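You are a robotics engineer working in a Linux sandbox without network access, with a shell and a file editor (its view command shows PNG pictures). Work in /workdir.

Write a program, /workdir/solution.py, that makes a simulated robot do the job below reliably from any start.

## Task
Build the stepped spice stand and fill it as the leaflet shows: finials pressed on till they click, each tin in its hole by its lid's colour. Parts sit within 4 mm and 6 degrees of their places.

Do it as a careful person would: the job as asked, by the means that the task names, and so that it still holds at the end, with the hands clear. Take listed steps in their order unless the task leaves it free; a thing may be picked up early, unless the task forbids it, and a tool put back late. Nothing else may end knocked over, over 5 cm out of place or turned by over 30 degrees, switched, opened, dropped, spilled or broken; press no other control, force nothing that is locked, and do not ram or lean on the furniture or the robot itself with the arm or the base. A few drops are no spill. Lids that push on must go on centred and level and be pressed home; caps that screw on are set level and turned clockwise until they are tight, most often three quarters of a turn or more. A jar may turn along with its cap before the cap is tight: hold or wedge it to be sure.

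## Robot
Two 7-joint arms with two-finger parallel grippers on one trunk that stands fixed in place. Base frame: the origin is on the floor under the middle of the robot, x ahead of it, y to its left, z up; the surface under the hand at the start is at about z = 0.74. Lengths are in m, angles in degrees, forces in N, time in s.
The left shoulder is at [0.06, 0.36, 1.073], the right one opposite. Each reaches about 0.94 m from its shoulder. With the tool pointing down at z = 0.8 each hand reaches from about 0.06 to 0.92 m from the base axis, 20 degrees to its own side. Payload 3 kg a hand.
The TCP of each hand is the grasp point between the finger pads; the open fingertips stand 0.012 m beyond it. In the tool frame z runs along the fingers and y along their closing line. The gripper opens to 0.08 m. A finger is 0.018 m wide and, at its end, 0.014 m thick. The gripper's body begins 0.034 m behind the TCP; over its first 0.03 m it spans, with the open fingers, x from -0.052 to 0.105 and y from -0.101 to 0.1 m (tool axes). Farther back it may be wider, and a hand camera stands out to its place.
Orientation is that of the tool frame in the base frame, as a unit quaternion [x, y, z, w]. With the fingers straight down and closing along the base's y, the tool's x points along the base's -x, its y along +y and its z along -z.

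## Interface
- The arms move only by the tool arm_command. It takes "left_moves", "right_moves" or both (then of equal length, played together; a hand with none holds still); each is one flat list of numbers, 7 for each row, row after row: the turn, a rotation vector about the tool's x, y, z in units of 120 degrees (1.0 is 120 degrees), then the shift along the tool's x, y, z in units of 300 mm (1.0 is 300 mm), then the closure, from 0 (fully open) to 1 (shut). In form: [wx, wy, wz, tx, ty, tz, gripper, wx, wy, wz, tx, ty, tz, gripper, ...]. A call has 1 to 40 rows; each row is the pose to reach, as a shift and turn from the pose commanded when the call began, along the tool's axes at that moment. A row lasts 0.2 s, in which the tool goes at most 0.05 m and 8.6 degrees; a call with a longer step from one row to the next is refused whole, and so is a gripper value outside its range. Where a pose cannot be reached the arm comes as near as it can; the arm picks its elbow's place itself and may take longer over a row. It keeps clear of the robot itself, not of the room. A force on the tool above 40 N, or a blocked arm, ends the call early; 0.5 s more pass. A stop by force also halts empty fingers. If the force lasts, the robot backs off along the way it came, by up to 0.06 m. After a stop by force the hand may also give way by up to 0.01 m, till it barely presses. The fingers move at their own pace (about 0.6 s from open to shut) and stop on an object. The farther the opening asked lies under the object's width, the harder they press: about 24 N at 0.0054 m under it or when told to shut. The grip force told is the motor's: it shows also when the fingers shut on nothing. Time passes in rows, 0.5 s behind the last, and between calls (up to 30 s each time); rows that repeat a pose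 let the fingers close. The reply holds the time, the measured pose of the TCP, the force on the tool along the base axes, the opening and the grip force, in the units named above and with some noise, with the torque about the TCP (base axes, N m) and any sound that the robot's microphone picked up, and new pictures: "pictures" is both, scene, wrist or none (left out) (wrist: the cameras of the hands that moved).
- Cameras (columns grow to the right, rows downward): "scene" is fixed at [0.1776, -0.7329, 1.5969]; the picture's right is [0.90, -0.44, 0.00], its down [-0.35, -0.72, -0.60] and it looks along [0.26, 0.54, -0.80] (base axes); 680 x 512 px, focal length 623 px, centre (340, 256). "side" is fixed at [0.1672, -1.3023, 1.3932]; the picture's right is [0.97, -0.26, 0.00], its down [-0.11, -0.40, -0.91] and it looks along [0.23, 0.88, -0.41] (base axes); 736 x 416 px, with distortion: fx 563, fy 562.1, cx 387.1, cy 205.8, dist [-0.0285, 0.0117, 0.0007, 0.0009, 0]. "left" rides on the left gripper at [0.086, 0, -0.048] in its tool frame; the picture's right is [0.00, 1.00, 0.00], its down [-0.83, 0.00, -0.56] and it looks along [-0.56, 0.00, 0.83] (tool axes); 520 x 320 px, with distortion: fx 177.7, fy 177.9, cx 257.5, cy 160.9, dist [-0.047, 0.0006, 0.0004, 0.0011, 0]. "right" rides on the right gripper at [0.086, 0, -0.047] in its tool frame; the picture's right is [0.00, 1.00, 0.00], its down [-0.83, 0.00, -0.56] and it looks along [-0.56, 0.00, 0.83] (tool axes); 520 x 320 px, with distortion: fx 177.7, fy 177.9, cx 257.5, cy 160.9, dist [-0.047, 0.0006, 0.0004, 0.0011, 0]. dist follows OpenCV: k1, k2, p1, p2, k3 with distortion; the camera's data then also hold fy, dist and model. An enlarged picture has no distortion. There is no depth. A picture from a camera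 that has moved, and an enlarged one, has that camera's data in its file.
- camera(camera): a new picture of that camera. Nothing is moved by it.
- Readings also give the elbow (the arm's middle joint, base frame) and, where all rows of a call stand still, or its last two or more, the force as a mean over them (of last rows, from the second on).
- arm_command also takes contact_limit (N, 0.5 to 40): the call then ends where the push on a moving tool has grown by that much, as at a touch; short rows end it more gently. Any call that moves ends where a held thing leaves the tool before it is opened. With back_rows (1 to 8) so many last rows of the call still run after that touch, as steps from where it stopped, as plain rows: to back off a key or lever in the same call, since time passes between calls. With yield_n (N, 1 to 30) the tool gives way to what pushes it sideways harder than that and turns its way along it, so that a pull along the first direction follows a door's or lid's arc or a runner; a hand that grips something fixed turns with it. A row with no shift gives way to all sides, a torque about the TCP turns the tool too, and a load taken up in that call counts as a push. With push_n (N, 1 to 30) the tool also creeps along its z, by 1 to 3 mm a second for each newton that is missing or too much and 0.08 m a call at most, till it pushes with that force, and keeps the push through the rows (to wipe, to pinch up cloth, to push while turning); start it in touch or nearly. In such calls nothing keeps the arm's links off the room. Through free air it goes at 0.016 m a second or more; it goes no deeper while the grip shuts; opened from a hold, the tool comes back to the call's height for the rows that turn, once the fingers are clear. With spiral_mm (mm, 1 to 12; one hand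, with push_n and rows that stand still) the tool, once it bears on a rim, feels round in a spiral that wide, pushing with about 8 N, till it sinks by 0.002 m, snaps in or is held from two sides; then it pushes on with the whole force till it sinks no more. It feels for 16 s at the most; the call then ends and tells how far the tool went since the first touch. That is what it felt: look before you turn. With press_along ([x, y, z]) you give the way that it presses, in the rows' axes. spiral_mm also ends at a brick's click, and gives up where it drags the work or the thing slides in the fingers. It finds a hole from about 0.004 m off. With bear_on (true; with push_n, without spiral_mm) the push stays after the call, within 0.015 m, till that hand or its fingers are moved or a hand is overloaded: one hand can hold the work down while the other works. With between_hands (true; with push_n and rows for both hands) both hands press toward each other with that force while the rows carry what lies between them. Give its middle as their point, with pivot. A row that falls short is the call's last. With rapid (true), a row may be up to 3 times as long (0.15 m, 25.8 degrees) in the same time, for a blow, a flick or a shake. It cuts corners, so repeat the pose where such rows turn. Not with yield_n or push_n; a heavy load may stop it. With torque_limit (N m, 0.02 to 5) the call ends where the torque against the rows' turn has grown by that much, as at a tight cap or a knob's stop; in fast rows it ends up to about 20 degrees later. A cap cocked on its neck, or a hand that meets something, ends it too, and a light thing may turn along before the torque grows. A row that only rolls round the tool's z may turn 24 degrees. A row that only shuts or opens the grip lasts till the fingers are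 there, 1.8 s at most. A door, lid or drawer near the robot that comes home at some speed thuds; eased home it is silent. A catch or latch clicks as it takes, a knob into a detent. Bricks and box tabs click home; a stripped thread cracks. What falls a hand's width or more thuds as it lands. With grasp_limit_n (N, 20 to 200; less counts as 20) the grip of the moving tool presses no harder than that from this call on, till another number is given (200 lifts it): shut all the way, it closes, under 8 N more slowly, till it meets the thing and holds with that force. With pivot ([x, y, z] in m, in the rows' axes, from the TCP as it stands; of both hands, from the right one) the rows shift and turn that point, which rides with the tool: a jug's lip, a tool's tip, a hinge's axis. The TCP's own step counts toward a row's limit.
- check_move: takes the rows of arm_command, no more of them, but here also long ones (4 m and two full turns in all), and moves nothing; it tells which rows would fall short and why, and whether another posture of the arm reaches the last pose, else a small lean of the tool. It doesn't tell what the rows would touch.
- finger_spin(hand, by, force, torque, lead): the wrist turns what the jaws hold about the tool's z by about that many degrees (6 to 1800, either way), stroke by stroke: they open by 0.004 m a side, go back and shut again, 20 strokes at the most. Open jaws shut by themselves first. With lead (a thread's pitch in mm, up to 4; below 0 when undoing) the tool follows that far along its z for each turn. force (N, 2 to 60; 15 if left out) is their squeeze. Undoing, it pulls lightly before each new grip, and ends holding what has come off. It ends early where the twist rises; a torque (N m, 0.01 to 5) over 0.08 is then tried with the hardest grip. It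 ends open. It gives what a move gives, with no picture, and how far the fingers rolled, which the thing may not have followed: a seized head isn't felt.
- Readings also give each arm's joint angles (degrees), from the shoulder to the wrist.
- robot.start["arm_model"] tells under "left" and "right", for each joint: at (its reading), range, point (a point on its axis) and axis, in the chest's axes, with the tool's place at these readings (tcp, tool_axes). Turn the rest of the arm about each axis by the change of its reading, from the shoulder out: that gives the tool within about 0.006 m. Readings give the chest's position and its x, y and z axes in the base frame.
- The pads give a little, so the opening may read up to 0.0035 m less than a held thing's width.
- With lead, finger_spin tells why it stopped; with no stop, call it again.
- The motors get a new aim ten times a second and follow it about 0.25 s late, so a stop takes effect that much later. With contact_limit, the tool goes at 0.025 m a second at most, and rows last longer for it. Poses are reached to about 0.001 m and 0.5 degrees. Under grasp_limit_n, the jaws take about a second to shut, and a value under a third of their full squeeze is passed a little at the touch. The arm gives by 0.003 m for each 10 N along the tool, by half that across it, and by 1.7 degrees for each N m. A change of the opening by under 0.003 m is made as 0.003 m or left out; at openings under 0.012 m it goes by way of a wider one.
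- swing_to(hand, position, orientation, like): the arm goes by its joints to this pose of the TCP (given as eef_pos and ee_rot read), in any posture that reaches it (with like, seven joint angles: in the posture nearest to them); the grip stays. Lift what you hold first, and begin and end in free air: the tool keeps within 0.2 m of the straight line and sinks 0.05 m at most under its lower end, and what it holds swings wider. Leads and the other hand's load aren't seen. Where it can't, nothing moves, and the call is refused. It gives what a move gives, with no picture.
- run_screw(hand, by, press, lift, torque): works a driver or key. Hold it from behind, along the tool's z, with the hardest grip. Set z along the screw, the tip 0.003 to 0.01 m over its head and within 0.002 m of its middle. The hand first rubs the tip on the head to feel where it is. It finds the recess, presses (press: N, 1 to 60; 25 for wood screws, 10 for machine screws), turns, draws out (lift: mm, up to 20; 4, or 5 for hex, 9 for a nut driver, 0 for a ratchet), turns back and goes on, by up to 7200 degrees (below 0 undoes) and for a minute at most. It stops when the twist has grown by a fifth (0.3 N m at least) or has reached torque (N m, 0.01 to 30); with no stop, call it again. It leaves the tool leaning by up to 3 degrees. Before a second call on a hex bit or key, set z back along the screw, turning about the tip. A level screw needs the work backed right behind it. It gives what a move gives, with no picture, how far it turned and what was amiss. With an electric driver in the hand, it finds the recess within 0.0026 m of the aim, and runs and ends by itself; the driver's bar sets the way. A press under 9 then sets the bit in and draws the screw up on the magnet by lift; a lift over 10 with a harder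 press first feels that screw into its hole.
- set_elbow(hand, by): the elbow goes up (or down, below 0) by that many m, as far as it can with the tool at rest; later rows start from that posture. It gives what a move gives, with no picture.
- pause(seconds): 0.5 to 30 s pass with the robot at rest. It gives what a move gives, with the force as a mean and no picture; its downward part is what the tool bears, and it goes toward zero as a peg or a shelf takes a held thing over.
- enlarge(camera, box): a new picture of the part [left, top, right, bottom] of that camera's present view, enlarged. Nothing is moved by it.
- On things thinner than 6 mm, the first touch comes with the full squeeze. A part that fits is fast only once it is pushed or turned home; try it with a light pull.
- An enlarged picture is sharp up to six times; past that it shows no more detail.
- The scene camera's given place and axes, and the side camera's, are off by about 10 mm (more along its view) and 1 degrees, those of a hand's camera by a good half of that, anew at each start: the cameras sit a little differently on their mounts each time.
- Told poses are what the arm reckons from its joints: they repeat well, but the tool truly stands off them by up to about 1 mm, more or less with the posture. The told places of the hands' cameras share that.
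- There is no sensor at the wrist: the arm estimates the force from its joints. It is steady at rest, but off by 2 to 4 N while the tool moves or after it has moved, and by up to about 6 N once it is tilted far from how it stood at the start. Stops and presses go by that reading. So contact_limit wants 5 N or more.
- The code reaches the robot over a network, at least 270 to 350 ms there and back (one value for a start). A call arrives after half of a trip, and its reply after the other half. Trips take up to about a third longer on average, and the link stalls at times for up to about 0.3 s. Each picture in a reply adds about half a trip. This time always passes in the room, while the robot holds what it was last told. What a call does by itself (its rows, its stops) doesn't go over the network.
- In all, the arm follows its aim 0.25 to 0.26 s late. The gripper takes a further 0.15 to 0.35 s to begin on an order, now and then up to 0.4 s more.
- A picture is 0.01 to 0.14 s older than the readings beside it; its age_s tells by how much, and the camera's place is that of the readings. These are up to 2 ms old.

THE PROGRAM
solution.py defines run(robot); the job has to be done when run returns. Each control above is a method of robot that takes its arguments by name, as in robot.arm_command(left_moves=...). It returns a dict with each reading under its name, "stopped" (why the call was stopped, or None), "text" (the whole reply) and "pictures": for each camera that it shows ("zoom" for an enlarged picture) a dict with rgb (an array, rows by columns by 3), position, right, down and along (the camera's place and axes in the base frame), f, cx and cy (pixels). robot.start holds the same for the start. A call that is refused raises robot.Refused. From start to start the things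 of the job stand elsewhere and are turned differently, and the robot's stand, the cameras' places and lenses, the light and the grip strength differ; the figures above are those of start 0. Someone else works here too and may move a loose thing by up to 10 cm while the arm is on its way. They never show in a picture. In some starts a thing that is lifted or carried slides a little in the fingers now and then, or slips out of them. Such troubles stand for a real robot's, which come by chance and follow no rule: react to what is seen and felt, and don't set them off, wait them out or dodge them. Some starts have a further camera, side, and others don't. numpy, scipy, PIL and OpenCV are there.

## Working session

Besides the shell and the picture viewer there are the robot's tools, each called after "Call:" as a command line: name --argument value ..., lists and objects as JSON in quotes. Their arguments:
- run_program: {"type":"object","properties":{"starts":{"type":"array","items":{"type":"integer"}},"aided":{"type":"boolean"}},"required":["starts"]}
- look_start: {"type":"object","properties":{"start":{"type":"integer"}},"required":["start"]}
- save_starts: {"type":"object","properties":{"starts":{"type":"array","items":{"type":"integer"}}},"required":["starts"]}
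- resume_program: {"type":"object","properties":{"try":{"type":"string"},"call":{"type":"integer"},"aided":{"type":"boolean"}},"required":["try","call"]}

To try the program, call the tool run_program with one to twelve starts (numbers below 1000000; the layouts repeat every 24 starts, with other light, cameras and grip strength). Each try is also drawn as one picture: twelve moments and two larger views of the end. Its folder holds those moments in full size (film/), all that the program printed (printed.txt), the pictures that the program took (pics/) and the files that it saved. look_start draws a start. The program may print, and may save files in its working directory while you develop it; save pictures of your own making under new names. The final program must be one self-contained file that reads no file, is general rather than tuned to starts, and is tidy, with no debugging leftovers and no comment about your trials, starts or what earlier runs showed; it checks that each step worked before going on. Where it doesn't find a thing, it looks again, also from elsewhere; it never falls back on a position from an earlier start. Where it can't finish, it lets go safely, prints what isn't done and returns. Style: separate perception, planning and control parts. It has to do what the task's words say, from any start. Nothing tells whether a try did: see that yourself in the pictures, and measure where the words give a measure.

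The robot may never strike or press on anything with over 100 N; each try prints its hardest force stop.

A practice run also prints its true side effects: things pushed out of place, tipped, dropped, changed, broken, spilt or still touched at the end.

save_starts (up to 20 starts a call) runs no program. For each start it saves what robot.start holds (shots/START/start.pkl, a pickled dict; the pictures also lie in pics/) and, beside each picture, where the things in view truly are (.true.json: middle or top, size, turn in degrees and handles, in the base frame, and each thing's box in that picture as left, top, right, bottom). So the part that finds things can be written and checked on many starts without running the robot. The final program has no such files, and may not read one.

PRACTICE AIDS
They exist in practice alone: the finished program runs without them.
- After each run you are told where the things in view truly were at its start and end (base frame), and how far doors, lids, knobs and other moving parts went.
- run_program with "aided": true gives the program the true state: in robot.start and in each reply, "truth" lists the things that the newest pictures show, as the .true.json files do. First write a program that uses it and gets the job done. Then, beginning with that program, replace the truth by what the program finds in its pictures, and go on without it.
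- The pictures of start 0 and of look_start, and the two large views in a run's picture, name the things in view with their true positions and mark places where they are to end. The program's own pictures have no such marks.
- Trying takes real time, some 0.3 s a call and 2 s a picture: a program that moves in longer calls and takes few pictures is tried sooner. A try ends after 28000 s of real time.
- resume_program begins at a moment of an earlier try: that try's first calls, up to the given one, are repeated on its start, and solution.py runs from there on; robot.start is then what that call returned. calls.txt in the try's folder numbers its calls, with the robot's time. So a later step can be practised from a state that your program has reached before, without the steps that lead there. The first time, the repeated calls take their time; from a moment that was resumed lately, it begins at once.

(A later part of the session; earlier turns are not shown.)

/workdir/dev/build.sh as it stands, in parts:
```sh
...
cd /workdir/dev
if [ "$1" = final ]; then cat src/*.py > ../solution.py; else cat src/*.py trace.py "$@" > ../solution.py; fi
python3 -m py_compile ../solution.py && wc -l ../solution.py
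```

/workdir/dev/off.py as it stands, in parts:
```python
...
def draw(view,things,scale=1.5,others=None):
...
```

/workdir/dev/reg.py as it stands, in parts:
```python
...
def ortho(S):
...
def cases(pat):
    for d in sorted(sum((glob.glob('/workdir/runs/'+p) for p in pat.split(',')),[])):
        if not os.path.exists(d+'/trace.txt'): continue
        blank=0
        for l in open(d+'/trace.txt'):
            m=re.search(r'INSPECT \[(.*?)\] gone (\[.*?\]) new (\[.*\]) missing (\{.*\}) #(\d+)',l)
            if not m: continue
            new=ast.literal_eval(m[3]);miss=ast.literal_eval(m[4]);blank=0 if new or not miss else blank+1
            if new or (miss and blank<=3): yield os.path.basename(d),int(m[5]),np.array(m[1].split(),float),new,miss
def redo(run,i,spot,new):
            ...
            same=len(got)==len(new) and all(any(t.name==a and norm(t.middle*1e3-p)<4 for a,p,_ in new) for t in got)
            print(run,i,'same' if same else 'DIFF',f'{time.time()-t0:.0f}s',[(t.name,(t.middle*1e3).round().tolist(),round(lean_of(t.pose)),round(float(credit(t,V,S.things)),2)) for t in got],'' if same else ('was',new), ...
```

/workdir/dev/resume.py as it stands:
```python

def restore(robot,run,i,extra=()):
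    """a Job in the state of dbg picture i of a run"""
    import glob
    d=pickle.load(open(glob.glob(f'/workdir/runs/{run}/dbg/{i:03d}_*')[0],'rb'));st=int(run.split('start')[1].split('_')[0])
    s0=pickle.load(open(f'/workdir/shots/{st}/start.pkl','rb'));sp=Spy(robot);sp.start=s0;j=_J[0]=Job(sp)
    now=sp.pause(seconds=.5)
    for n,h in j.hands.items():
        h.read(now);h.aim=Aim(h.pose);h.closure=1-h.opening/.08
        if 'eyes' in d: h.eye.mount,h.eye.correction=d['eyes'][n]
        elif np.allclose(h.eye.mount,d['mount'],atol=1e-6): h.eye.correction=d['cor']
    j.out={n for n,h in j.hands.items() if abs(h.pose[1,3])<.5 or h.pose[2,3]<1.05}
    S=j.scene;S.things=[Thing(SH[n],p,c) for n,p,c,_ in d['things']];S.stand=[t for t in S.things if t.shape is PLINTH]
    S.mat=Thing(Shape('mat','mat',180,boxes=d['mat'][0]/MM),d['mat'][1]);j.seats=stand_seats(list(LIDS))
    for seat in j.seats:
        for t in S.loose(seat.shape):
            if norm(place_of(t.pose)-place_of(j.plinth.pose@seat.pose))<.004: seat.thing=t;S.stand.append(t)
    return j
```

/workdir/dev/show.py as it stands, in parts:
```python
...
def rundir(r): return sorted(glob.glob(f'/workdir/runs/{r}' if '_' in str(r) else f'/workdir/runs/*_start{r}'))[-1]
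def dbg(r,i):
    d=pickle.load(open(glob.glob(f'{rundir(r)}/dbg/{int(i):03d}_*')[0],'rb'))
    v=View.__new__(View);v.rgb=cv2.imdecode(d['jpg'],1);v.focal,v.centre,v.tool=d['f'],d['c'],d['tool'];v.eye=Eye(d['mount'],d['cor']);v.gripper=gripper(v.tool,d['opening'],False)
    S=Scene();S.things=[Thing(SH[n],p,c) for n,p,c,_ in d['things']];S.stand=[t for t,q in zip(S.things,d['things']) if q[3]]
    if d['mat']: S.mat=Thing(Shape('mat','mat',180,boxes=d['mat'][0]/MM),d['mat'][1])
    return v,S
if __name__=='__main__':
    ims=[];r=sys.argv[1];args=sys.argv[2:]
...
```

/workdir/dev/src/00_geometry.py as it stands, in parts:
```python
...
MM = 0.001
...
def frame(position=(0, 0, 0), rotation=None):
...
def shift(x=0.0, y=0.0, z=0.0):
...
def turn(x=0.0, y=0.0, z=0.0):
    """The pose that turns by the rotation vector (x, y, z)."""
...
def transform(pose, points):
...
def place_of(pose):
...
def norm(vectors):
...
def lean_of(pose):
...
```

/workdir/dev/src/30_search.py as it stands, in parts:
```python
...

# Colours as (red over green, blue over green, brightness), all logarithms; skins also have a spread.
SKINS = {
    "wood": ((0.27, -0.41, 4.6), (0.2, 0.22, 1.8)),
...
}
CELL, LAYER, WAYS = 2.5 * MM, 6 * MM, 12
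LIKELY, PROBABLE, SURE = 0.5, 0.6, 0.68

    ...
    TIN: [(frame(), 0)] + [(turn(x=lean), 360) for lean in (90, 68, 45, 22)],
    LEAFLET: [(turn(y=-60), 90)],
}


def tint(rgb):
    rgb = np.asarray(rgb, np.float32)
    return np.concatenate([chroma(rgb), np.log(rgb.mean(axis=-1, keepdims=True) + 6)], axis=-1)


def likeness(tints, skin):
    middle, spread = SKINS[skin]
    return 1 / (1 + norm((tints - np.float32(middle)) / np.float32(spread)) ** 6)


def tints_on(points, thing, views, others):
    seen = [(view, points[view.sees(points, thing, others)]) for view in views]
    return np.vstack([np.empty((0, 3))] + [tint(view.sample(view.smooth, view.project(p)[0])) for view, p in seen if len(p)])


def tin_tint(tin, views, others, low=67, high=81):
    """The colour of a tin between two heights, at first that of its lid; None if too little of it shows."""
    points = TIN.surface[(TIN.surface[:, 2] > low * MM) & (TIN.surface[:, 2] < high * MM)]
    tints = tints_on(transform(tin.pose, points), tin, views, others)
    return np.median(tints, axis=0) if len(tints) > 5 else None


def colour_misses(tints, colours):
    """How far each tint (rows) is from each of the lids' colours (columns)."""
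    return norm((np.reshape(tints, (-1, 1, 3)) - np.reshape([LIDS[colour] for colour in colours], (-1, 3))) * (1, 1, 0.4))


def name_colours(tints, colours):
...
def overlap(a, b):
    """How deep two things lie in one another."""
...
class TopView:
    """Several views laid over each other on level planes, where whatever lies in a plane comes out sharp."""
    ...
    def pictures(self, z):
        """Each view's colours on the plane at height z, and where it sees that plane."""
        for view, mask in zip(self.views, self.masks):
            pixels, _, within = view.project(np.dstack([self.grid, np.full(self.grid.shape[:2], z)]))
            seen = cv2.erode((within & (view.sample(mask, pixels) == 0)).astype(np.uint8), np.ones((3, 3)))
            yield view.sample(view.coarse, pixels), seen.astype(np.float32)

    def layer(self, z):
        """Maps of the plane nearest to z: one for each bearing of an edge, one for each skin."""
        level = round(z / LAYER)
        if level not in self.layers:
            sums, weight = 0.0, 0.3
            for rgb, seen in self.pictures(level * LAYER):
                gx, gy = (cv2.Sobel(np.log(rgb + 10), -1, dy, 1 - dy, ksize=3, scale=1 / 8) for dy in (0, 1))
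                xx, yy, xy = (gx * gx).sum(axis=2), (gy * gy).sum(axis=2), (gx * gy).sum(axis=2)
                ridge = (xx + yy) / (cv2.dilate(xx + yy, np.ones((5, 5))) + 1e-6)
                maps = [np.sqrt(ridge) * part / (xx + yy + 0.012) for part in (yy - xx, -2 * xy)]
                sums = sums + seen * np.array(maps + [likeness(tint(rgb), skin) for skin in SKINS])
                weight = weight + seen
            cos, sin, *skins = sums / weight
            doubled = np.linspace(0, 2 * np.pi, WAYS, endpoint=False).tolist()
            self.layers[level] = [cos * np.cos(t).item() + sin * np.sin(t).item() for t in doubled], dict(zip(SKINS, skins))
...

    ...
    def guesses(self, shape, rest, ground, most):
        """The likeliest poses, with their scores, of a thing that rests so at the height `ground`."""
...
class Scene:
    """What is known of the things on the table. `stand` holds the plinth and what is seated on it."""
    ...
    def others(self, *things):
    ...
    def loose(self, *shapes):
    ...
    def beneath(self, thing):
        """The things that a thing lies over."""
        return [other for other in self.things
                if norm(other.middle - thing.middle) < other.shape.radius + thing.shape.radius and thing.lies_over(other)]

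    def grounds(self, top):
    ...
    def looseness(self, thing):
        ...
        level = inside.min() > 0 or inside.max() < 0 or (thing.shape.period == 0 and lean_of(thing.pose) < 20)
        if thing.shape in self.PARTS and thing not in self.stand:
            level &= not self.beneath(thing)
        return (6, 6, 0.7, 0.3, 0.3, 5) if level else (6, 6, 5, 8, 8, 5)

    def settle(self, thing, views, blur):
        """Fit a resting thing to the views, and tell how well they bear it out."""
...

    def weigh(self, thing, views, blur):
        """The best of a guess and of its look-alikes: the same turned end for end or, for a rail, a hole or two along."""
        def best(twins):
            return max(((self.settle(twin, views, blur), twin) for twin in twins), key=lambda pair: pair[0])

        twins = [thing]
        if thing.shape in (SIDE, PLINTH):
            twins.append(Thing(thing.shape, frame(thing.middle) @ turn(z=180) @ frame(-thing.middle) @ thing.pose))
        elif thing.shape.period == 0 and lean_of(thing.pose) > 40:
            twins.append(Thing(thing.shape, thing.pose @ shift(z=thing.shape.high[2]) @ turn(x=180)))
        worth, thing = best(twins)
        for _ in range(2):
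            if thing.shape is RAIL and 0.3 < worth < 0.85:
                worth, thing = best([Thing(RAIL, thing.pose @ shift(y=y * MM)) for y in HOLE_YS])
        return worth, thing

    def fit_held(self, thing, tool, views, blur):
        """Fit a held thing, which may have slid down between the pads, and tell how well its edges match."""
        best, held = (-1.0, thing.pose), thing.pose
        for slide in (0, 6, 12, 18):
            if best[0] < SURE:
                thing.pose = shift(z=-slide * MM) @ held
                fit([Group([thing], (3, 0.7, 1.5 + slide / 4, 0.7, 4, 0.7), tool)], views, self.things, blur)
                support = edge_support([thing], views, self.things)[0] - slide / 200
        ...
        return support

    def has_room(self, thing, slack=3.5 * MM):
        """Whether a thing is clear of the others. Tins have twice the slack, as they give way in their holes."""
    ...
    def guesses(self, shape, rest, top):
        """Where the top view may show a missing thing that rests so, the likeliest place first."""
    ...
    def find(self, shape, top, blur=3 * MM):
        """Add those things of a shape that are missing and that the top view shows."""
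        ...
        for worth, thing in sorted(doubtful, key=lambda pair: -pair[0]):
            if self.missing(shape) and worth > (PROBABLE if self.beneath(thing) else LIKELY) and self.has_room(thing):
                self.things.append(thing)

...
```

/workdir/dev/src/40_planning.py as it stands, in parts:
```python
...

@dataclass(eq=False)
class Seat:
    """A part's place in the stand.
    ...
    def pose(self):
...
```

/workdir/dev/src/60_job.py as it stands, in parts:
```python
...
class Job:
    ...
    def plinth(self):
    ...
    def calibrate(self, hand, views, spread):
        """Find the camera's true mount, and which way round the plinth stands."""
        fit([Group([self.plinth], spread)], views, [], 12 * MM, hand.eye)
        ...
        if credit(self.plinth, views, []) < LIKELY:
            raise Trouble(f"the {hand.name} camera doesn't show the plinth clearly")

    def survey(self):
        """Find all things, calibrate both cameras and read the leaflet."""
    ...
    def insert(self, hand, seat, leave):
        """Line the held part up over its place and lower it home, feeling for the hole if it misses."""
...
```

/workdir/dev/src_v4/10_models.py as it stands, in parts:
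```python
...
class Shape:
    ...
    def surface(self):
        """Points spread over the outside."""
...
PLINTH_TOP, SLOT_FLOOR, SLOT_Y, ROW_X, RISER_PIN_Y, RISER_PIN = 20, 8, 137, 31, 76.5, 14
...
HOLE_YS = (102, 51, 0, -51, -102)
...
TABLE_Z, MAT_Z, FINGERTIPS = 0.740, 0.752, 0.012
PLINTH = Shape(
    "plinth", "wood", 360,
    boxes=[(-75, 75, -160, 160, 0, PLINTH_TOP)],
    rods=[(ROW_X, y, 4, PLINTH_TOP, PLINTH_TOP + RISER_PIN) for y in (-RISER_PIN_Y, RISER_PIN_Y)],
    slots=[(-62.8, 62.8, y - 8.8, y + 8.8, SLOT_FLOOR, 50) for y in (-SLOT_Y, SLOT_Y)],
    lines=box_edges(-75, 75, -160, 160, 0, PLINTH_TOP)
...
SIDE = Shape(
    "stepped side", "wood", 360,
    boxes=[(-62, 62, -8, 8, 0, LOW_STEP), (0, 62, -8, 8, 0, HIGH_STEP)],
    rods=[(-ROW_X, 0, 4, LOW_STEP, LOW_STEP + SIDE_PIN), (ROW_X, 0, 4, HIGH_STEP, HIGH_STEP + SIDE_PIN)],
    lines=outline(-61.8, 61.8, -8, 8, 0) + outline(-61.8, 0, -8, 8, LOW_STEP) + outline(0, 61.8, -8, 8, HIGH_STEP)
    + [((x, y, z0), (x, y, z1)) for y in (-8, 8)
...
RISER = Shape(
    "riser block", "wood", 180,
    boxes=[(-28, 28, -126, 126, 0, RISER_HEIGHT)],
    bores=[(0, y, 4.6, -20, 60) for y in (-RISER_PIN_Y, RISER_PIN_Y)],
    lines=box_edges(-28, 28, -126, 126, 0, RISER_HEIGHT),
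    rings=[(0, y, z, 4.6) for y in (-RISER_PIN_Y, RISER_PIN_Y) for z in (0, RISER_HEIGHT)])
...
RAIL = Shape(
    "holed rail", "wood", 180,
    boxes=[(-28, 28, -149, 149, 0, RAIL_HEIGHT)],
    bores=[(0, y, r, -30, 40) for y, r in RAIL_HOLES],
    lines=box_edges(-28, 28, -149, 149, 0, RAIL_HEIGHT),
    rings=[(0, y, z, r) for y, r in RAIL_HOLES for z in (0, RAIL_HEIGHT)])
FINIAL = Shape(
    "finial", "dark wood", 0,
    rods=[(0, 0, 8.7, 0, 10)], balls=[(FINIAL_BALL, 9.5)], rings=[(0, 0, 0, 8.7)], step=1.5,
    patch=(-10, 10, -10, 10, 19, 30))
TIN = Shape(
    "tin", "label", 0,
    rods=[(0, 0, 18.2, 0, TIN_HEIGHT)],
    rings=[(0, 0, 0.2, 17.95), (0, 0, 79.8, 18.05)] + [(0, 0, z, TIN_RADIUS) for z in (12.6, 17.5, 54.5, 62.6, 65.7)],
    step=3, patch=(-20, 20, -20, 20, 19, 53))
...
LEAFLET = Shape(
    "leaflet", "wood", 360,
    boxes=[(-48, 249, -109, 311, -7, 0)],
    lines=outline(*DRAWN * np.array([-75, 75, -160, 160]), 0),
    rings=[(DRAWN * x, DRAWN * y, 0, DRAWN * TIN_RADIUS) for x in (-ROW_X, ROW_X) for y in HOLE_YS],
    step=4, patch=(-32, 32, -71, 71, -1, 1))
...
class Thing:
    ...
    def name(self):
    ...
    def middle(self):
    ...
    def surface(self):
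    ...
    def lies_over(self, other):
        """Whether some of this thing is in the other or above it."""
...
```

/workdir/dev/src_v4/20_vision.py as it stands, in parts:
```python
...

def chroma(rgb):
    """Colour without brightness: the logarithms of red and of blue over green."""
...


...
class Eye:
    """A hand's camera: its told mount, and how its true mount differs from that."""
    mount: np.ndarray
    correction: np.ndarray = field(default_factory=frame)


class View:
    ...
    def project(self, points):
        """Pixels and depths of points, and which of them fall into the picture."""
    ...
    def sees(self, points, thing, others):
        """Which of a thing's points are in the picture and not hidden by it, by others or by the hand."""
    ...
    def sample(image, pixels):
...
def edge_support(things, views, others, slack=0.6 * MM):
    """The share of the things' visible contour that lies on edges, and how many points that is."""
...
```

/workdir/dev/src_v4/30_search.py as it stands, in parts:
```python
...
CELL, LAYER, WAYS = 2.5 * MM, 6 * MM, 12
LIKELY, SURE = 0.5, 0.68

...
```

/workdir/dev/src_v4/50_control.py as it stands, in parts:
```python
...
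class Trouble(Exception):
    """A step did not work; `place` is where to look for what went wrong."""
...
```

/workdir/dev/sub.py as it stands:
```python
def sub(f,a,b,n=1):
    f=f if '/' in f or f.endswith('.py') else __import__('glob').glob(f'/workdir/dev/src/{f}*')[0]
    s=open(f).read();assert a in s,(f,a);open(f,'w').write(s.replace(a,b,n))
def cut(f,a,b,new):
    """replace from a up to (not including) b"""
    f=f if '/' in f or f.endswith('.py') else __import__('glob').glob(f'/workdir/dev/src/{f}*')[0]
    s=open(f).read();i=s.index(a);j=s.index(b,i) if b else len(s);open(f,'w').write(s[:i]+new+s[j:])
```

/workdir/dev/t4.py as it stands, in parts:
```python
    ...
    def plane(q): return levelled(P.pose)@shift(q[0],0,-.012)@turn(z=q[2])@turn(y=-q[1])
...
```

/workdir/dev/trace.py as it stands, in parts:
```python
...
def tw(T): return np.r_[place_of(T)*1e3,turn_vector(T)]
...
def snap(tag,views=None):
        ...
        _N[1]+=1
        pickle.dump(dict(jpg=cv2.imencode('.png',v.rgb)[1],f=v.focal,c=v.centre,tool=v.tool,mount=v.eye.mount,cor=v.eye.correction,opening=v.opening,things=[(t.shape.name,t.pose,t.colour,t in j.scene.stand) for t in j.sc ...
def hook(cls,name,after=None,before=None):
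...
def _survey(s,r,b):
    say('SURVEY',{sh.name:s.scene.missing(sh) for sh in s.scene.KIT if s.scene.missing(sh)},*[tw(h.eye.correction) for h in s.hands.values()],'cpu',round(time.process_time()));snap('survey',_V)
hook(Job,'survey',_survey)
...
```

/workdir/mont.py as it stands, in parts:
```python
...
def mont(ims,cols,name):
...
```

View /tmp/a.png

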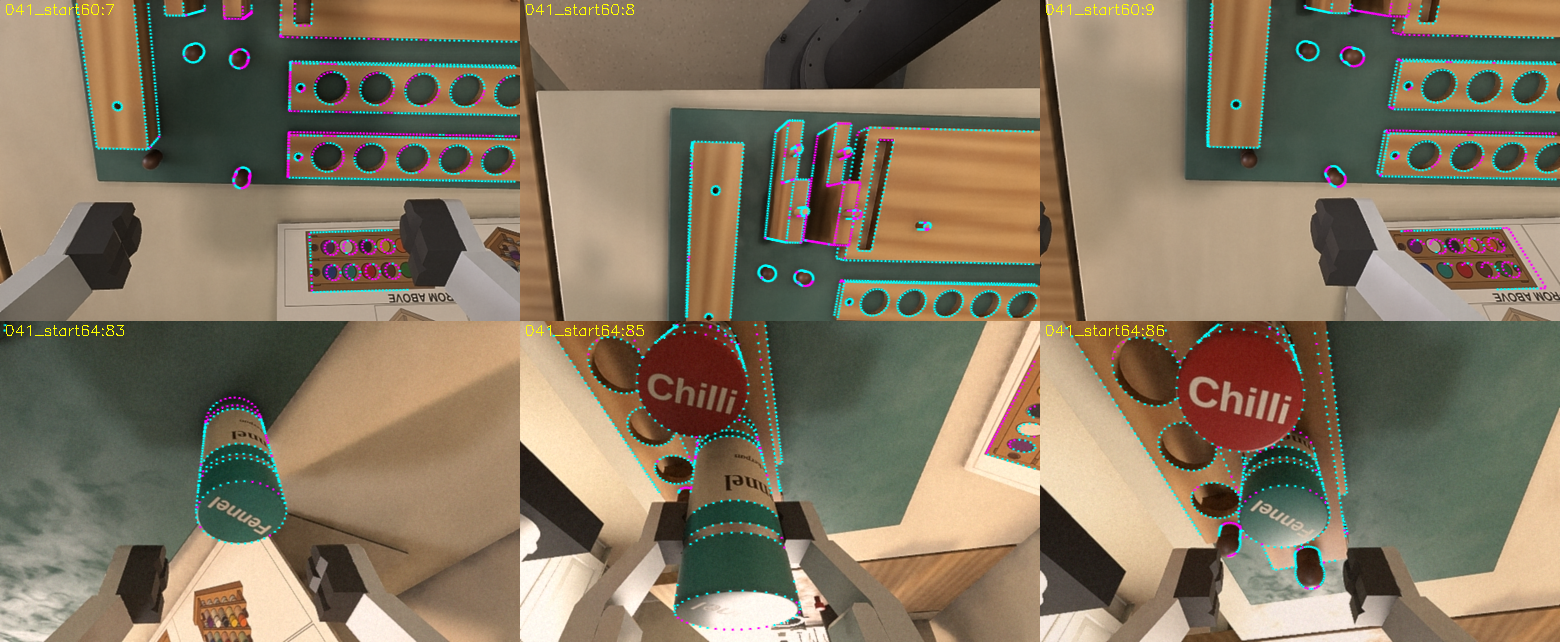

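```bash
cd /workdir/dev; cat > /tmp/t5.py <<'E'
import sys;sys.path.insert(0,'/workdir/dev')
from show import *
import os
def survey_views(run):
    ids=sorted(int(os.path.basename(p)[:3]) for p in glob.glob(f'/workdir/runs/{run}/dbg/*survey*'))
    return [dbg(run,i)[0] for i in ids],dbg(run,ids[0])[1]
if __name__=='__main__':
    V,S=survey_views('041_start60');high=[v for v in V if v.pose[2,3]>1.1];print(len(V),len(high))
    top=TopView(high,S.stand[0].middle[:2]+(.08,-.04),(.3,.56),S.loose(LEAFLET))
    for s,p in top.guesses(FINIAL,0,MAT_Z,12):
        t=Thing(FINIAL,p);r=S.has_room(t,.0044);w,t=S.weigh(t,high,.003);print(round(s,2),t.middle,r,round(w,2),edge_support([t],high,S.things),[round(overlap(t,o)*1e3,1) for o in S.things if overlap(t,o)>0])
E
python3 /tmp/t5.py
cat > /tmp/t6.py <<'E'
import sys;sys.path.insert(0,'/tmp')
from t5 import *
out={}
for d in sorted(glob.glob('/workdir/runs/03[134]_*')+glob.glob('/workdir/runs/041_*')+glob.glob('/workdir/runs/018_*')):
    run=os.path.basename(d)
    if not glob.glob(d+'/dbg/*survey*'): continue
    V,S=survey_views(run);k=[i for i,v in enumerate(V) if not np.allclose(v.eye.correction,V[0].eye.correction)][0]
    R,L=V[:k],V[k:];row={}
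    for n,W in(('r',R),('l',L)):
        P=S.stand[0];pts=transform(P.pose,[(x,y,.02) for x in np.linspace(-.06,.06,9) for y in np.linspace(-.11,.11,11)])
        per=np.array([np.median(t,axis=0) for v in W if len(t:=tints_on(pts,P,[v],S.things))>30]);row['wood'+n]=np.median(per,axis=0);row['sd'+n]=per.std(axis=0)
    row['lids']={t.colour:tin_tint(t,L[-4:],S.things) for t in S.loose(TIN)}
    row['label']=np.median([x for t in S.loose(TIN) if (x:=tin_tint(t,L[-4:],S.things,20,52)) is not None],axis=0)
    out[run]=row;print(run,row['woodr'],row['woodl'],row['sdl'],'label',row['label'],'white',row['lids'].get('white'),'teal',row['lids'].get('teal'))
pickle.dump(out,open('/tmp/tints.pkl','wb'))
E
python3 /tmp/t6.py | sed 's/  */ /g'
```

```text
19 11
0.28 [ 0.506 -0.351  0.764] False 0.84 (np.float64(0.8449520350171258), np.float64(52.68877754350382)) [np.float64(6.8)]
0.25 [ 0.5   -0.399  0.763] False 0.9 (np.float64(0.8993374867867782), np.float64(76.55917879837796)) [np.float64(7.4)]
0.21 [ 0.653 -0.355  0.764] False 0.79 (np.float64(0.7935180827066769), np.float64(57.01081284975322)) [np.float64(6.6)]
0.16 [ 0.626 -0.454  0.764] True 0.3 (np.float64(0.29597858752925227), np.float64(82.77785046445254)) []
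0.13 [ 0.358 -0.005  0.764] True 0.18 (np.float64(0.8412699291306667), np.float64(2.898124425650011)) [np.float64(4.0)]
0.13 [ 0.472 -0.008  0.764] True 0.48 (np.float64(0.9080016087927961), np.float64(7.772579061206137)) [np.float64(4.4)]
0.13 [0.563 0.128 0.764] False 0.35 (np.float64(0.9911365234529409), np.float64(4.287424725057678)) [np.float64(17.4)]
0.11 [ 0.28  -0.659  0.764] True 0.4 (np.float64(0.4027782941009118), np.float64(27.985655121378873)) []
0.11 [ 0.46  -0.28   0.764] True 0.41 (np.float64(0.8934974888142401), np.float64(6.596708722103804)) [np.float64(3.8)]
0.1 [0.441 0.133 0.764] False 0.0 (0.0, 0) [np.float64(16.4)]
0.1 [ 0.35  -0.278  0.764] True 0.15 (np.float64(0.7863638840164551), np.float64(4.3157185898616035)) [np.float64(4.7)]
0.1 [0.439 0.146 0.764] False 0.0 (0.0, 0) [np.float64(16.8)]
018_start1 [ 0.297 -0.309 4.846] [ 0.328 -0.4 4.641] [0.019 0.038 0.127] label [ 0.131 -0.209 4.615] white [ 0.095 -0.114 4.992] teal [-0.659 -0.14 4.29 ]
018_start13 [ 0.253 -0.39 4.898] [ 0.28 -0.413 4.763] [0.028 0.044 0.204] label [ 0.106 -0.243 4.619] white [ 0.073 -0.16 5.068] teal [-0.746 -0.172 4.371]
018_start17 [ 0.263 -0.365 4.847] [ 0.324 -0.398 4.835] [0.023 0.035 0.123] label [ 0.14 -0.203 4.703] white [ 0.106 -0.113 5.164] teal [-0.691 -0.118 4.458]
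018_start20 [ 0.292 -0.375 4.799] [ 0.277 -0.355 4.833] [0.031 0.052 0.138] label [ 0.081 -0.161 4.595] white [ 0.046 -0.065 4.971] teal [-0.735 -0.074 4.293]
018_start21 [ 0.228 -0.322 4.9 ] [ 0.28 -0.358 4.782] [0.031 0.041 0.245] label [ 0.095 -0.188 4.484] white [ 0.071 -0.097 4.951] teal [-0.682 -0.118 4.2 ]
018_start22 [ 0.239 -0.343 4.957] [ 0.213 -0.305 4.86 ] [0.022 0.052 0.149] label [ 0.033 -0.117 4.737] white [ 0.01 -0.031 5.14 ] teal [-0.796 -0.028 4.565]
018_start23 [ 0.311 -0.382 4.625] [ 0.295 -0.399 4.744] [0.033 0.044 0.272] label [ 0.098 -0.188 4.483] white [ 0.069 -0.119 4.948] teal [-0.672 -0.127 4.28 ]
018_start4 [ 0.206 -0.326 4.979] [ 0.162 -0.287 4.974] [0.021 0.048 0.15 ] label [-0.016 -0.12 4.627] white [-0.054 -0.021 5.069] teal [-0.899 -0.027 4.412]
031_start29 [ 0.275 -0.404 5.038] [ 0.249 -0.396 4.985] [0.01 0.042 0.11 ] label [ 0.062 -0.191 4.934] white [ 0.03 -0.098 5.332] teal [-0.748 -0.113 4.684]
031_start30 [ 0.234 -0.311 4.708] [ 0.218 -0.322 4.747] [0.025 0.033 0.176] label [ 0.028 -0.121 4.544] white [-0.009 -0.039 4.974] teal [-0.783 -0.041 4.329]
031_start39 [ 0.235 -0.407 5.094] [ 0.271 -0.403 5.122] [0.025 0.062 0.081] label [ 0.084 -0.211 4.843] white [ 0.065 -0.117 5.242] teal [-0.748 -0.112 4.683]
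031_start40 [ 0.251 -0.372 4.919] [ 0.249 -0.359 4.8 ] [0.03 0.035 0.2 ] label [ 0.064 -0.186 4.602] white [ 0.037 -0.091 5.044] teal [-0.767 -0.123 4.361]
031_start41 [ 0.277 -0.432 4.902] [ 0.257 -0.387 4.834] [0.024 0.041 0.155] label [ 0.075 -0.192 4.811] white [ 0.036 -0.105 5.152] teal [-0.721 -0.106 4.517]
031_start42 [ 0.249 -0.383 4.814] [ 0.275 -0.384 4.811] [0.03 0.065 0.096] label [ 0.083 -0.19 4.574] white [ 0.048 -0.085 5.246] teal [-0.764 -0.085 4.551]
031_start44 [ 0.329 -0.419 4.853] [ 0.272 -0.384 4.685] [0.029 0.051 0.082] label [ 0.075 -0.185 4.539] white [ 0.036 -0.082 5.058] teal [-0.724 -0.091 4.369]
031_start46 [ 0.278 -0.393 4.979] [ 0.225 -0.357 4.992] [0.022 0.048 0.215] label [ 0.039 -0.183 4.867] white [ 0.014 -0.096 5.251] teal [-0.803 -0.105 4.652]
033_start29 [ 0.275 -0.405 5.04 ] [ 0.249 -0.395 4.957] [0.011 0.042 0.097] label [ 0.063 -0.188 4.934] white [ 0.031 -0.098 5.407] teal [-0.751 -0.114 4.76 ]
033_start41 [ 0.277 -0.43 4.904] [ 0.256 -0.388 4.832] [0.024 0.041 0.132] label [ 0.075 -0.191 4.778] white [ 0.036 -0.103 5.152] teal [-0.719 -0.104 4.519]
033_start48 [ 0.252 -0.374 5.133] [ 0.248 -0.358 5.097] [0.028 0.052 0.171] label [ 0.08 -0.193 4.824] white [ 0.049 -0.105 5.26 ] teal [-0.747 -0.124 4.647]
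033_start49 [ 0.262 -0.384 4.999] [ 0.246 -0.354 5.036] [0.029 0.045 0.182] label [ 0.078 -0.187 4.794] white [ 0.039 -0.093 5.207] teal [-0.658 -0.123 4.523]
033_start50 [ 0.234 -0.333 4.969] [ 0.253 -0.316 4.971] [0.025 0.063 0.094] label [ 0.067 -0.107 4.749] white [ 0.034 -0.019 5.137] teal [-0.759 -0.03 4.446]
033_start51 [ 0.268 -0.371 4.998] [ 0.278 -0.404 4.815] [0.031 0.054 0.119] label [ 0.098 -0.218 4.638] white [ 0.057 -0.123 5.059] teal [-0.762 -0.142 4.383]
033_start52 [ 0.292 -0.385 5.043] [ 0.221 -0.329 5.058] [0.027 0.048 0.154] label [ 0.05 -0.176 4.853] white [ 0.018 -0.081 5.252] teal [-0.765 -0.1 4.603]
033_start53 [ 0.234 -0.411 4.933] [ 0.262 -0.385 4.942] [0.017 0.044 0.148] label [ 0.081 -0.188 4.844] white [ 0.045 -0.093 5.235] teal [-0.761 -0.116 4.519]
033_start54 [ 0.253 -0.367 5.075] [ 0.23 -0.407 4.973] [0.02 0.06 0.126] label [ 0.053 -0.188 4.867] white [ 0.016 -0.104 5.261] teal [-0.764 -0.106 4.66 ]
033_start55 [ 0.272 -0.386 4.954] [ 0.274 -0.385 4.89 ] [0.022 0.027 0.221] label [ 0.101 -0.202 4.678] white [ 0.061 -0.115 5.225] teal [-0.588 -0.136 4.555]
034_start0 [ 0.251 -0.364 4.9 ] [ 0.219 -0.312 4.815] [0.027 0.043 0.16 ] label [ 0.033 -0.136 4.639] white [ 0.004 -0.037 5.079] teal [-0.792 -0.048 4.431]
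034_start1 [ 0.298 -0.309 4.848] [ 0.328 -0.409 4.62 ] [0.018 0.037 0.128] label [ 0.132 -0.207 4.635] white [ 0.095 -0.115 5. ] teal [-0.634 -0.139 4.326]
034_start10 [ 0.286 -0.387 4.917] [ 0.283 -0.393 4.923] [0.014 0.033 0.153] label [ 0.113 -0.203 4.704] white [ 0.072 -0.114 5.235] teal [-0.69 -0.132 4.581]
034_start2 [ 0.241 -0.322 5.126] [ 0.237 -0.302 5.057] [0.027 0.037 0.163] label [ 0.074 -0.149 4.912] white [ 0.044 -0.057 5.286] teal [-0.75 -0.073 4.753]
034_start3 [ 0.291 -0.384 4.965] [ 0.318 -0.377 4.793] [0.029 0.04 0.162] label [ 0.113 -0.194 4.705] white [ 0.077 -0.099 5.129] teal [-0.704 -0.116 4.429]
034_start4 [ 0.206 -0.331 4.979] [ 0.161 -0.287 4.968] [0.021 0.047 0.152] label [-0.016 -0.122 4.63 ] white [-0.055 -0.019 5.067] teal [-0.892 -0.026 4.418]
034_start6 [ 0.24 -0.363 4.801] [ 0.234 -0.349 4.862] [0.032 0.07 0.125] label [ 0.045 -0.134 4.808] white [ 0.004 -0.039 5.181] teal [-0.807 -0.037 4.523]
034_start7 [ 0.29 -0.42 4.887] [ 0.22 -0.358 4.764] [0.026 0.049 0.136] label [ 0.036 -0.162 4.638] white [-0.001 -0.058 5.164] teal [-0.753 -0.081 4.494]
034_start8 [ 0.278 -0.348 4.85 ] [ 0.252 -0.329 4.809] [0.024 0.033 0.209] label [ 0.072 -0.157 4.599] white [ 0.044 -0.056 5.109] teal [-0.754 -0.067 4.429]
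034_start9 [ 0.244 -0.353 4.851] [ 0.222 -0.324 4.787] [0.023 0.033 0.136] label [ 0.043 -0.139 4.583] white [ 0.005 -0.044 5.12 ] teal [-0.82 -0.056 4.468]
041_start56 [ 0.273 -0.361 4.808] [ 0.26 -0.361 4.849] [0.021 0.034 0.154] label [ 0.079 -0.178 4.662] white [ 0.044 -0.079 5.173] teal [-0.701 -0.091 4.481]
041_start57 [ 0.27 -0.379 4.962] [ 0.177 -0.311 4.66 ] [0.023 0.036 0.158] label [-0.002 -0.127 4.476] white [-0.041 -0.03 5.031] teal [-0.878 -0.038 4.382]
041_start59 [ 0.263 -0.438 4.659] [ 0.318 -0.44 4.689] [0.016 0.032 0.096] label [ 0.131 -0.245 4.55 ] white [ 0.103 -0.183 5.031] teal [-0.729 -0.164 4.355]
041_start60 [ 0.328 -0.43 4.77 ] [ 0.297 -0.406 4.79 ] [0.015 0.031 0.146] label [ 0.097 -0.177 4.528] white [ 0.061 -0.088 5. ] teal [-0.716 -0.093 4.291]
041_start61 [ 0.23 -0.338 4.869] [ 0.247 -0.376 4.765] [0.024 0.033 0.269] label [ 0.066 -0.187 4.621] white [ 0.029 -0.094 5.105] teal [-0.81 -0.103 4.457]
041_start62 [ 0.309 -0.413 4.969] [ 0.289 -0.384 4.784] [0.032 0.052 0.191] label [ 0.106 -0.215 4.515] white [ 0.071 -0.135 4.921] teal [-0.662 -0.145 4.206]
041_start63 [ 0.23 -0.325 4.931] [ 0.257 -0.344 4.739] [0.03 0.044 0.211] label [ 0.078 -0.168 4.473] white [ 0.042 -0.071 5.087] teal [-0.713 -0.096 4.3 ]
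041_start64 [ 0.307 -0.447 4.868] [ 0.342 -0.441 4.949] [0.029 0.062 0.156] label [ 0.17 -0.23 4.716] white [ 0.132 -0.138 5.095] teal [-0.591 -0.184 4.418]
041_start67 [ 0.249 -0.368 4.997] [ 0.25 -0.358 4.901] [0.034 0.047 0.201] label [ 0.07 -0.192 4.735] white [ 0.033 -0.095 5.304] teal [-0.621 -0.129 4.425]
```

```bash
cd /workdir/dev; cat > /tmp/t7.py <<'E'
import sys;sys.path.insert(0,'/tmp')
from t5 import *
V,S=survey_views('041_start60');high=[v for v in V if v.pose[2,3]>1.1]
t=Thing(FINIAL,shift(.626,-.454,MAT_Z));w,t=S.weigh(t,high,.003);print(w,t.middle)
ims=[]
for v in high:
    p,_,ok=v.project(t.middle[None])
    if ok[0]:
        u=(p[0]*6).astype(int);im=np.pad(draw(v,[t]+S.loose(RISER),6,S.things),((200,200),(200,200),(0,0)));ims.append(im[u[1]:u[1]+400,u[0]:u[0]+400].copy());print(place_of(v.pose),v.focal)
mont(ims,4,'/tmp/a.png')
for dx,dy in product((-6,0,6),repeat=2):
    w,q=S.weigh(Thing(FINIAL,shift(.626+dx*MM,-.454+dy*MM,MAT_Z)),high,.003);print(dx,dy,round(w,2),q.middle)
E
python3 /tmp/t7.py
```

```text
0.8366228388769253 [ 0.629 -0.459  0.763]
[ 0.417 -0.114  1.227] 246.0
[ 0.432 -0.295  1.134] 347.6
[ 0.432 -0.515  1.134] 349.2
[ 0.526 -0.297  1.115] 352.2
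-6 -6 0.32 [ 0.626 -0.454  0.764]
-6 0 0.84 [ 0.629 -0.459  0.763]
-6 6 0.27 [ 0.625 -0.454  0.764]
0 -6 0.84 [ 0.629 -0.459  0.763]
0 0 0.84 [ 0.629 -0.459  0.763]
0 6 0.84 [ 0.629 -0.459  0.763]
6 -6 0.84 [ 0.629 -0.459  0.763]
6 0 0.84 [ 0.629 -0.459  0.763]
6 6 0.84 [ 0.629 -0.459  0.763]
```

View /tmp/a.png

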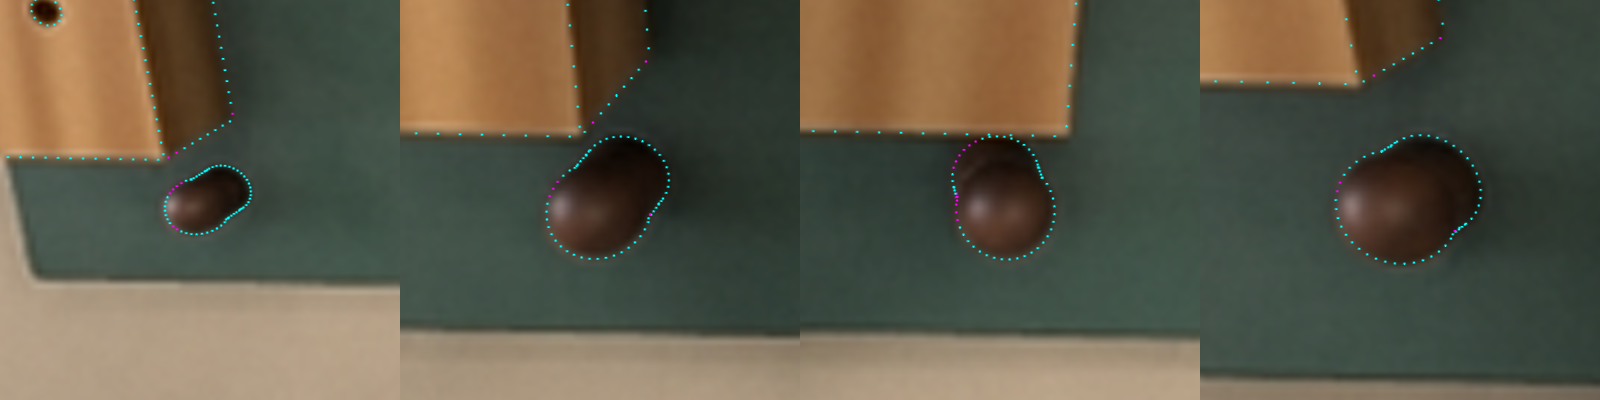

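```bash
cd /workdir/dev; python3 - <<'E'
from sub import *
sub('20','''    """A hand's camera: its told mount, and how its true mount differs from that."""
    mount: np.ndarray
    correction: np.ndarray = field(default_factory=frame)
''','''    """A hand's camera: its told mount, how its true mount differs from that, and its colour cast."""
    mount: np.ndarray
    correction: np.ndarray = field(default_factory=frame)
    cast: tuple = (0.0, 0.0, 0.0)

    def tint(self, rgb):
        """Colours as (red over green, blue over green, brightness), all logarithms, with the cast taken out."""
        logs = np.log(np.concatenate([rgb, rgb.mean(axis=-1, keepdims=True)], axis=-1) + 6)
        return logs[..., [0, 2, 3]] - logs[..., 1:2] * np.float32([1, 1, 0]) - np.float32(self.cast)
''')
cut('20',"def chroma(rgb):","@dataclass(eq=False)\nclass Eye","")
cut('30',"def tint(rgb):","def likeness(","")
sub('30',"# Colours as (red over green, blue over green, brightness), all logarithms; skins also have a spread.\n","# Tints of the things' skins, each with its spread, of the tins' lids, and of the plinth's top.\n")
sub('30','''CELL, LAYER, WAYS =''','''PLINTH_TINT = (0.26, -0.355, 4.85)
CELL, LAYER, WAYS =''')
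cut('30',"def tints_on(","def tin_tint(",'''def tints_on(points, thing, views, others):
    """The tints that the views show at those of a thing's points that they see."""
    tints = [np.empty((0, 3))]
    for view in views:
        if len(seen := points[view.sees(points, thing, others)]):
            tints.append(view.eye.tint(view.sample(view.smooth, view.project(seen)[0])))
    return np.vstack(tints)


def colour_cast(plinth, views):
    """By how much the views show the plinth's top redder and bluer than it is."""
    top = PLINTH.surface[(PLINTH.surface[:, 2] > (PLINTH_TOP - 0.1) * MM) & (abs(PLINTH.surface[:, 1]) < 0.1)]
    tint = np.median(tints_on(transform(plinth.pose, top), plinth, views, []), axis=0)
    return tuple((tint - PLINTH_TINT) * (1, 1, 0))


''')
sub('30','''        """Each view's colours on the plane at height z, and where it sees that plane."""''','''        """Each view's colours and tints on the plane at height z, and where it sees that plane."""''')
sub('30','''            yield view.sample(view.coarse, pixels), seen.astype(np.float32)''','''            rgb = view.sample(view.coarse, pixels)
            yield rgb, view.eye.tint(rgb), seen.astype(np.float32)''')
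sub('30',"for rgb, seen in self.pictures(","for rgb, tints, seen in self.pictures(")
sub('30',"likeness(tint(rgb), skin)","likeness(tints, skin)")
cut('30',"    def weigh(self","    def fit_held(",'''    def weigh(self, thing, views, blur):
        """The best of a guess and of what it is easily mistaken for, with its worth. What is mostly hidden has little."""
        def worth_of(twin):
            worth = self.settle(twin, views, blur)
            shown, whole = (edge_support([twin], views, others)[1] for others in (self.things, []))
            return worth * min(1.0, shown / (0.45 * whole + 1))

        def best(poses):
            twins = [Thing(thing.shape, pose) for pose in poses]
            return max(((worth_of(twin), twin) for twin in twins), key=lambda pair: pair[0])

        poses = [thing.pose]
        if thing.shape in (SIDE, PLINTH):
            poses.append(frame(thing.middle) @ turn(z=180) @ frame(-thing.middle) @ thing.pose)
        elif thing.shape.period == 0 and lean_of(thing.pose) > 40:
            poses.append(thing.pose @ shift(z=thing.shape.high[2]) @ turn(x=180))
        worth, thing = best(poses)
        for _ in range(2):
            if thing.shape in NEAR_MISSES and 0.25 < worth < 0.8:
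                worth, thing = best(thing.pose @ shift(x * MM, y * MM) for x, y in NEAR_MISSES[thing.shape])
        return worth, thing

''')
sub('30','''    LEAFLET: [(turn(y=-60), 90)],
}
''','''    LEAFLET: [(turn(y=-60), 90)],
}

# A fit may stick this far from the truth: a rail's by a hole or two, a finial's at an edge nearby.
NEAR_MISSES = {RAIL: [(0, y) for y in HOLE_YS], FINIAL: [(0, 0), (4, 0), (-4, 0), (0, 4), (0, -4)]}
''')
sub('60','''        """Find the camera's true mount, and which way round the plinth stands."""''','''        """Find the camera's true mount and its colour cast, and which way round the plinth stands."""''')
sub('60','''            raise Trouble(f"the {hand.name} camera doesn't show the plinth clearly")
''','''            raise Trouble(f"the {hand.name} camera doesn't show the plinth clearly")
        hand.eye.cast = colour_cast(self.plinth, views)
''')
sub('trace.py',"cor=v.eye.correction,","cor=v.eye.correction,cast=v.eye.cast,casts={n:h.eye.cast for n,h in j.hands.items()},")
sub('trace.py',"*[tw(h.eye.correction) for h in s.hands.values()],","*[np.r_[tw(h.eye.correction),h.eye.cast[:2]] for h in s.hands.values()],")
sub('resume.py',"        if 'eyes' in d:","        if 'casts' in d: h.eye.cast=d['casts'][n]\n        if 'eyes' in d:")
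sub('show.py',"v.eye=Eye(d['mount'],d['cor'])","v.eye=Eye(d['mount'],d['cor'],d.get('cast') or oldcast(r,d['cor']))")
sub('show.py',"def dbg(r,i):",'''_C={}
def oldcast(r,cor):
    """casts for runs saved before they were measured"""
    if r not in _C:
        _C[r]=[];ids=sorted(int(p.split('/')[-1][:3]) for p in glob.glob(f'{rundir(r)}/dbg/*survey*'));G={}
        for i in ids: v,S=dbg(r,i);G.setdefault(v.eye.correction.tobytes(),[]).append(v)
        _C[r]=[(V[0].eye.correction,colour_cast(S.stand[0],V)) for V in G.values()]
    return next((c for k,c in _C[r] if np.allclose(k,cor)),(0.,0.,0.))
def dbg(r,i):''')
E
grep -n "chroma\|[^_.]tint(" src/*.py trace.py
cat > phantom.py <<'E'
"""phantom.py out pattern k/n : best worth of a thing that isn't there"""
from reg import *
def best_phantom(S,V,top,sh):
    seen=[];w0=S.weigh
    def weigh(t,v,b):
        w,t=w0(t,v,b)
        if S.has_room(t): seen.append((w,t))
        return w,t
    S.weigh=weigh;S.KIT={**Scene.KIT,sh:sum(t.shape is sh for t in S.things)+1};b=list(S.things);S.find(sh,top);got=[t for t in S.things if t not in b];S.things=b;del S.weigh
    w,t=max(seen,key=lambda p:p[0],default=(0,None))
    return f"{'!!' if got else ''}{sh.name[:6]} {w:.2f}"+(f" {(t.middle*1e3).round().astype(int).tolist()} {lean_of(t.pose):.0f} {[o.name for o in S.beneath(t)]}" if w>.42 else '')
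if __name__=='__main__':
    C=[c for c in cases(sys.argv[2]) if not c[4]];k,n=map(int,sys.argv[3].split('/'))
    with open(sys.argv[1],'w') as f:
        for run,i,spot,new,miss in C[k::n]:
            t0=time.time();V=[dbg(run,k)[0] for k in range(i,i+3)];S=dbg(run,i)[1];ortho(S);top=TopView(V,spot,(.19,.22))
            if any(map(S.missing,S.PARTS)) or run=='034_start6' or run=='041_start60': continue
            shapes=[FINIAL,TIN]+[sh for sh,need in((SIDE,3),(RISER,4),(RAIL,6)) if len(S.stand)<need]
            print(run,i,len(S.stand),' | '.join(best_phantom(S,V,top,sh) for sh in shapes),f'{time.time()-t0:.0f}s',file=f,flush=True)
E
export OMP_NUM_THREADS=1 OPENBLAS_NUM_THREADS=1; cat > /tmp/t8.py <<'E'
import sys;sys.path.insert(0,'/workdir/dev')
from phantom import *
for i,spot in((20,(.46,.16)),(28,(.47,-.01))):
    V=[dbg('041_start60',k)[0] for k in range(i,i+3)];S=dbg('041_start60',i)[1];S.things.remove([t for t in S.loose(FINIAL) if t.middle[1]>-.1][0]);t0=time.time()
    print(V[0].eye.cast,best_phantom(S,V,TopView(V,spot,(.19,.22)),FINIAL),time.time()-t0)
E
python3 /tmp/t8.py; (timeout 520 python3 phantom.py /tmp/p0.txt '03[134]_*,041_*' 0/4 & timeout 520 python3 phantom.py /tmp/p1.txt '03[134]_*,041_*' 1/4; wait); sort /tmp/p[01].txt
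```

```text
src/20_vision.py:18:    def tint(self, rgb):
(np.float64(0.03648137092590331), np.float64(-0.04824854850769045), np.float64(0.0)) finial 0.42 [615, -6, 767] 106 ['holed rail'] 12.08565068244934
(np.float64(0.03648137092590331), np.float64(-0.04824854850769045), np.float64(0.0)) finial 0.51 [468, -7, 770] 95 ['plinth'] 12.052225112915039
031_start29 47 5 finial 0.48 [596, 13, 772] 81 ['holed rail'] | tin 0.21 | holed  0.38 65s
031_start29 53 5 finial 0.40 | tin 0.19 | holed  0.35 70s
031_start30 100 16 finial 0.23 | tin 0.31 22s
031_start30 31 3 finial 0.46 [689, -396, 773] 90 ['leaflet'] | tin 0.27 | riser  0.37 | holed  0.30 84s
031_start41 101 16 finial 0.00 | tin 0.32 24s
031_start41 106 16 finial 0.51 [489, -48, 810] 77 ['plinth', 'holed rail'] | tin 0.28 48s
031_start44 110 18 !!finial 0.63 [536, 67, 888] 97 ['plinth', 'holed rail', 'riser block'] | tin 0.30 36s
031_start44 88 14 finial 0.46 [553, 222, 809] 88 [] | tin 0.32 40s
031_start46 125 19 finial 0.40 | tin 0.31 31s
033_start29 22 1 !!finial 0.68 [511, 51, 771] 94 ['plinth'] | tin 0.33 | steppe 0.43 [388, -45, 823] 4 ['plinth'] | riser  0.57 [572, -74, 803] 29 ['holed rail'] | holed  0.37 159s
033_start49 22 1 finial 0.50 [403, -187, 769] 75 ['plinth'] | tin 0.21 | steppe 0.48 [382, -98, 824] 6 ['plinth'] | riser  0.59 [575, -76, 792] 29 ['holed rail'] | holed  0.36 181s
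033_start49 36 3 finial 0.28 | tin 0.24 | riser  0.36 | holed  0.30 71s
033_start51 97 16 finial 0.56 [731, 119, 811] 96 ['leaflet'] | tin 0.40 32s
033_start54 68 9 finial 0.47 [676, -280, 788] 98 ['leaflet'] | tin 0.23 32s
034_start0 77 10 !!finial 0.69 [388, 37, 814] 88 ['plinth', 'holed rail'] | tin 0.29 40s
```

```bash
cd /workdir/dev; python3 - <<'E'
from sub import *
sub('30',"LIKELY, PROBABLE, SURE = 0.5, 0.6, 0.68","LIKELY, SURE = 0.5, 0.68")
sub('30',"worth > (PROBABLE if self.beneath(thing) else LIKELY) and self.has_room(thing):","worth > LIKELY and self.has_room(thing):")
sub('30','''        """The best of a guess and of what it is easily mistaken for, with its worth. What is mostly hidden has little."""
        def worth_of(twin):
            worth = self.settle(twin, views, blur)
''','''        """The best of a guess and of what it is easily mistaken for, with its worth.

        A guess is worth less if it is mostly hidden, or if it lies over other things, whose edges might pass for its own.
        """
        def worth_of(twin):
            worth = self.settle(twin, views, blur)
            if self.beneath(twin):
                worth *= 0.65 if twin.shape is FINIAL else 0.8
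''')
sub('30','''        """The things that a thing lies over."""
        return [other for other in self.things
                if norm(other.middle - thing.middle) < other.shape.radius + thing.shape.radius and thing.lies_over(other)]
''','''        """The parts that a part lies over."""
        if thing.shape not in self.PARTS:
            return []
        return [other for other in self.others(*self.loose(LEAFLET))
                if norm(other.middle - thing.middle) < other.shape.radius + thing.shape.radius and thing.lies_over(other)]
''')
sub('30','''        if thing.shape in self.PARTS and thing not in self.stand:
''','''        if thing not in self.stand:
''')
E
export OMP_NUM_THREADS=1 OPENBLAS_NUM_THREADS=1; sed -i 's/if new or (miss and blank<=3)/if new or (miss and blank<=1)/' reg.py; (python3 reg.py /tmp/r1a.txt '03[134]_*,041_*,019_*,020_*' 0/2 & python3 reg.py /tmp/r1b.txt '03[134]_*,041_*,019_*,020_*' 1/2; wait); sort /tmp/r1[ab].txt | wc -l;  sort /tmp/r1[ab].txt | grep DIFF | cut -c1-250
```

```text
Still running in the background as job /tmp/bash_jobs.1000/75bd1ba642a6 (pid 18726).
```

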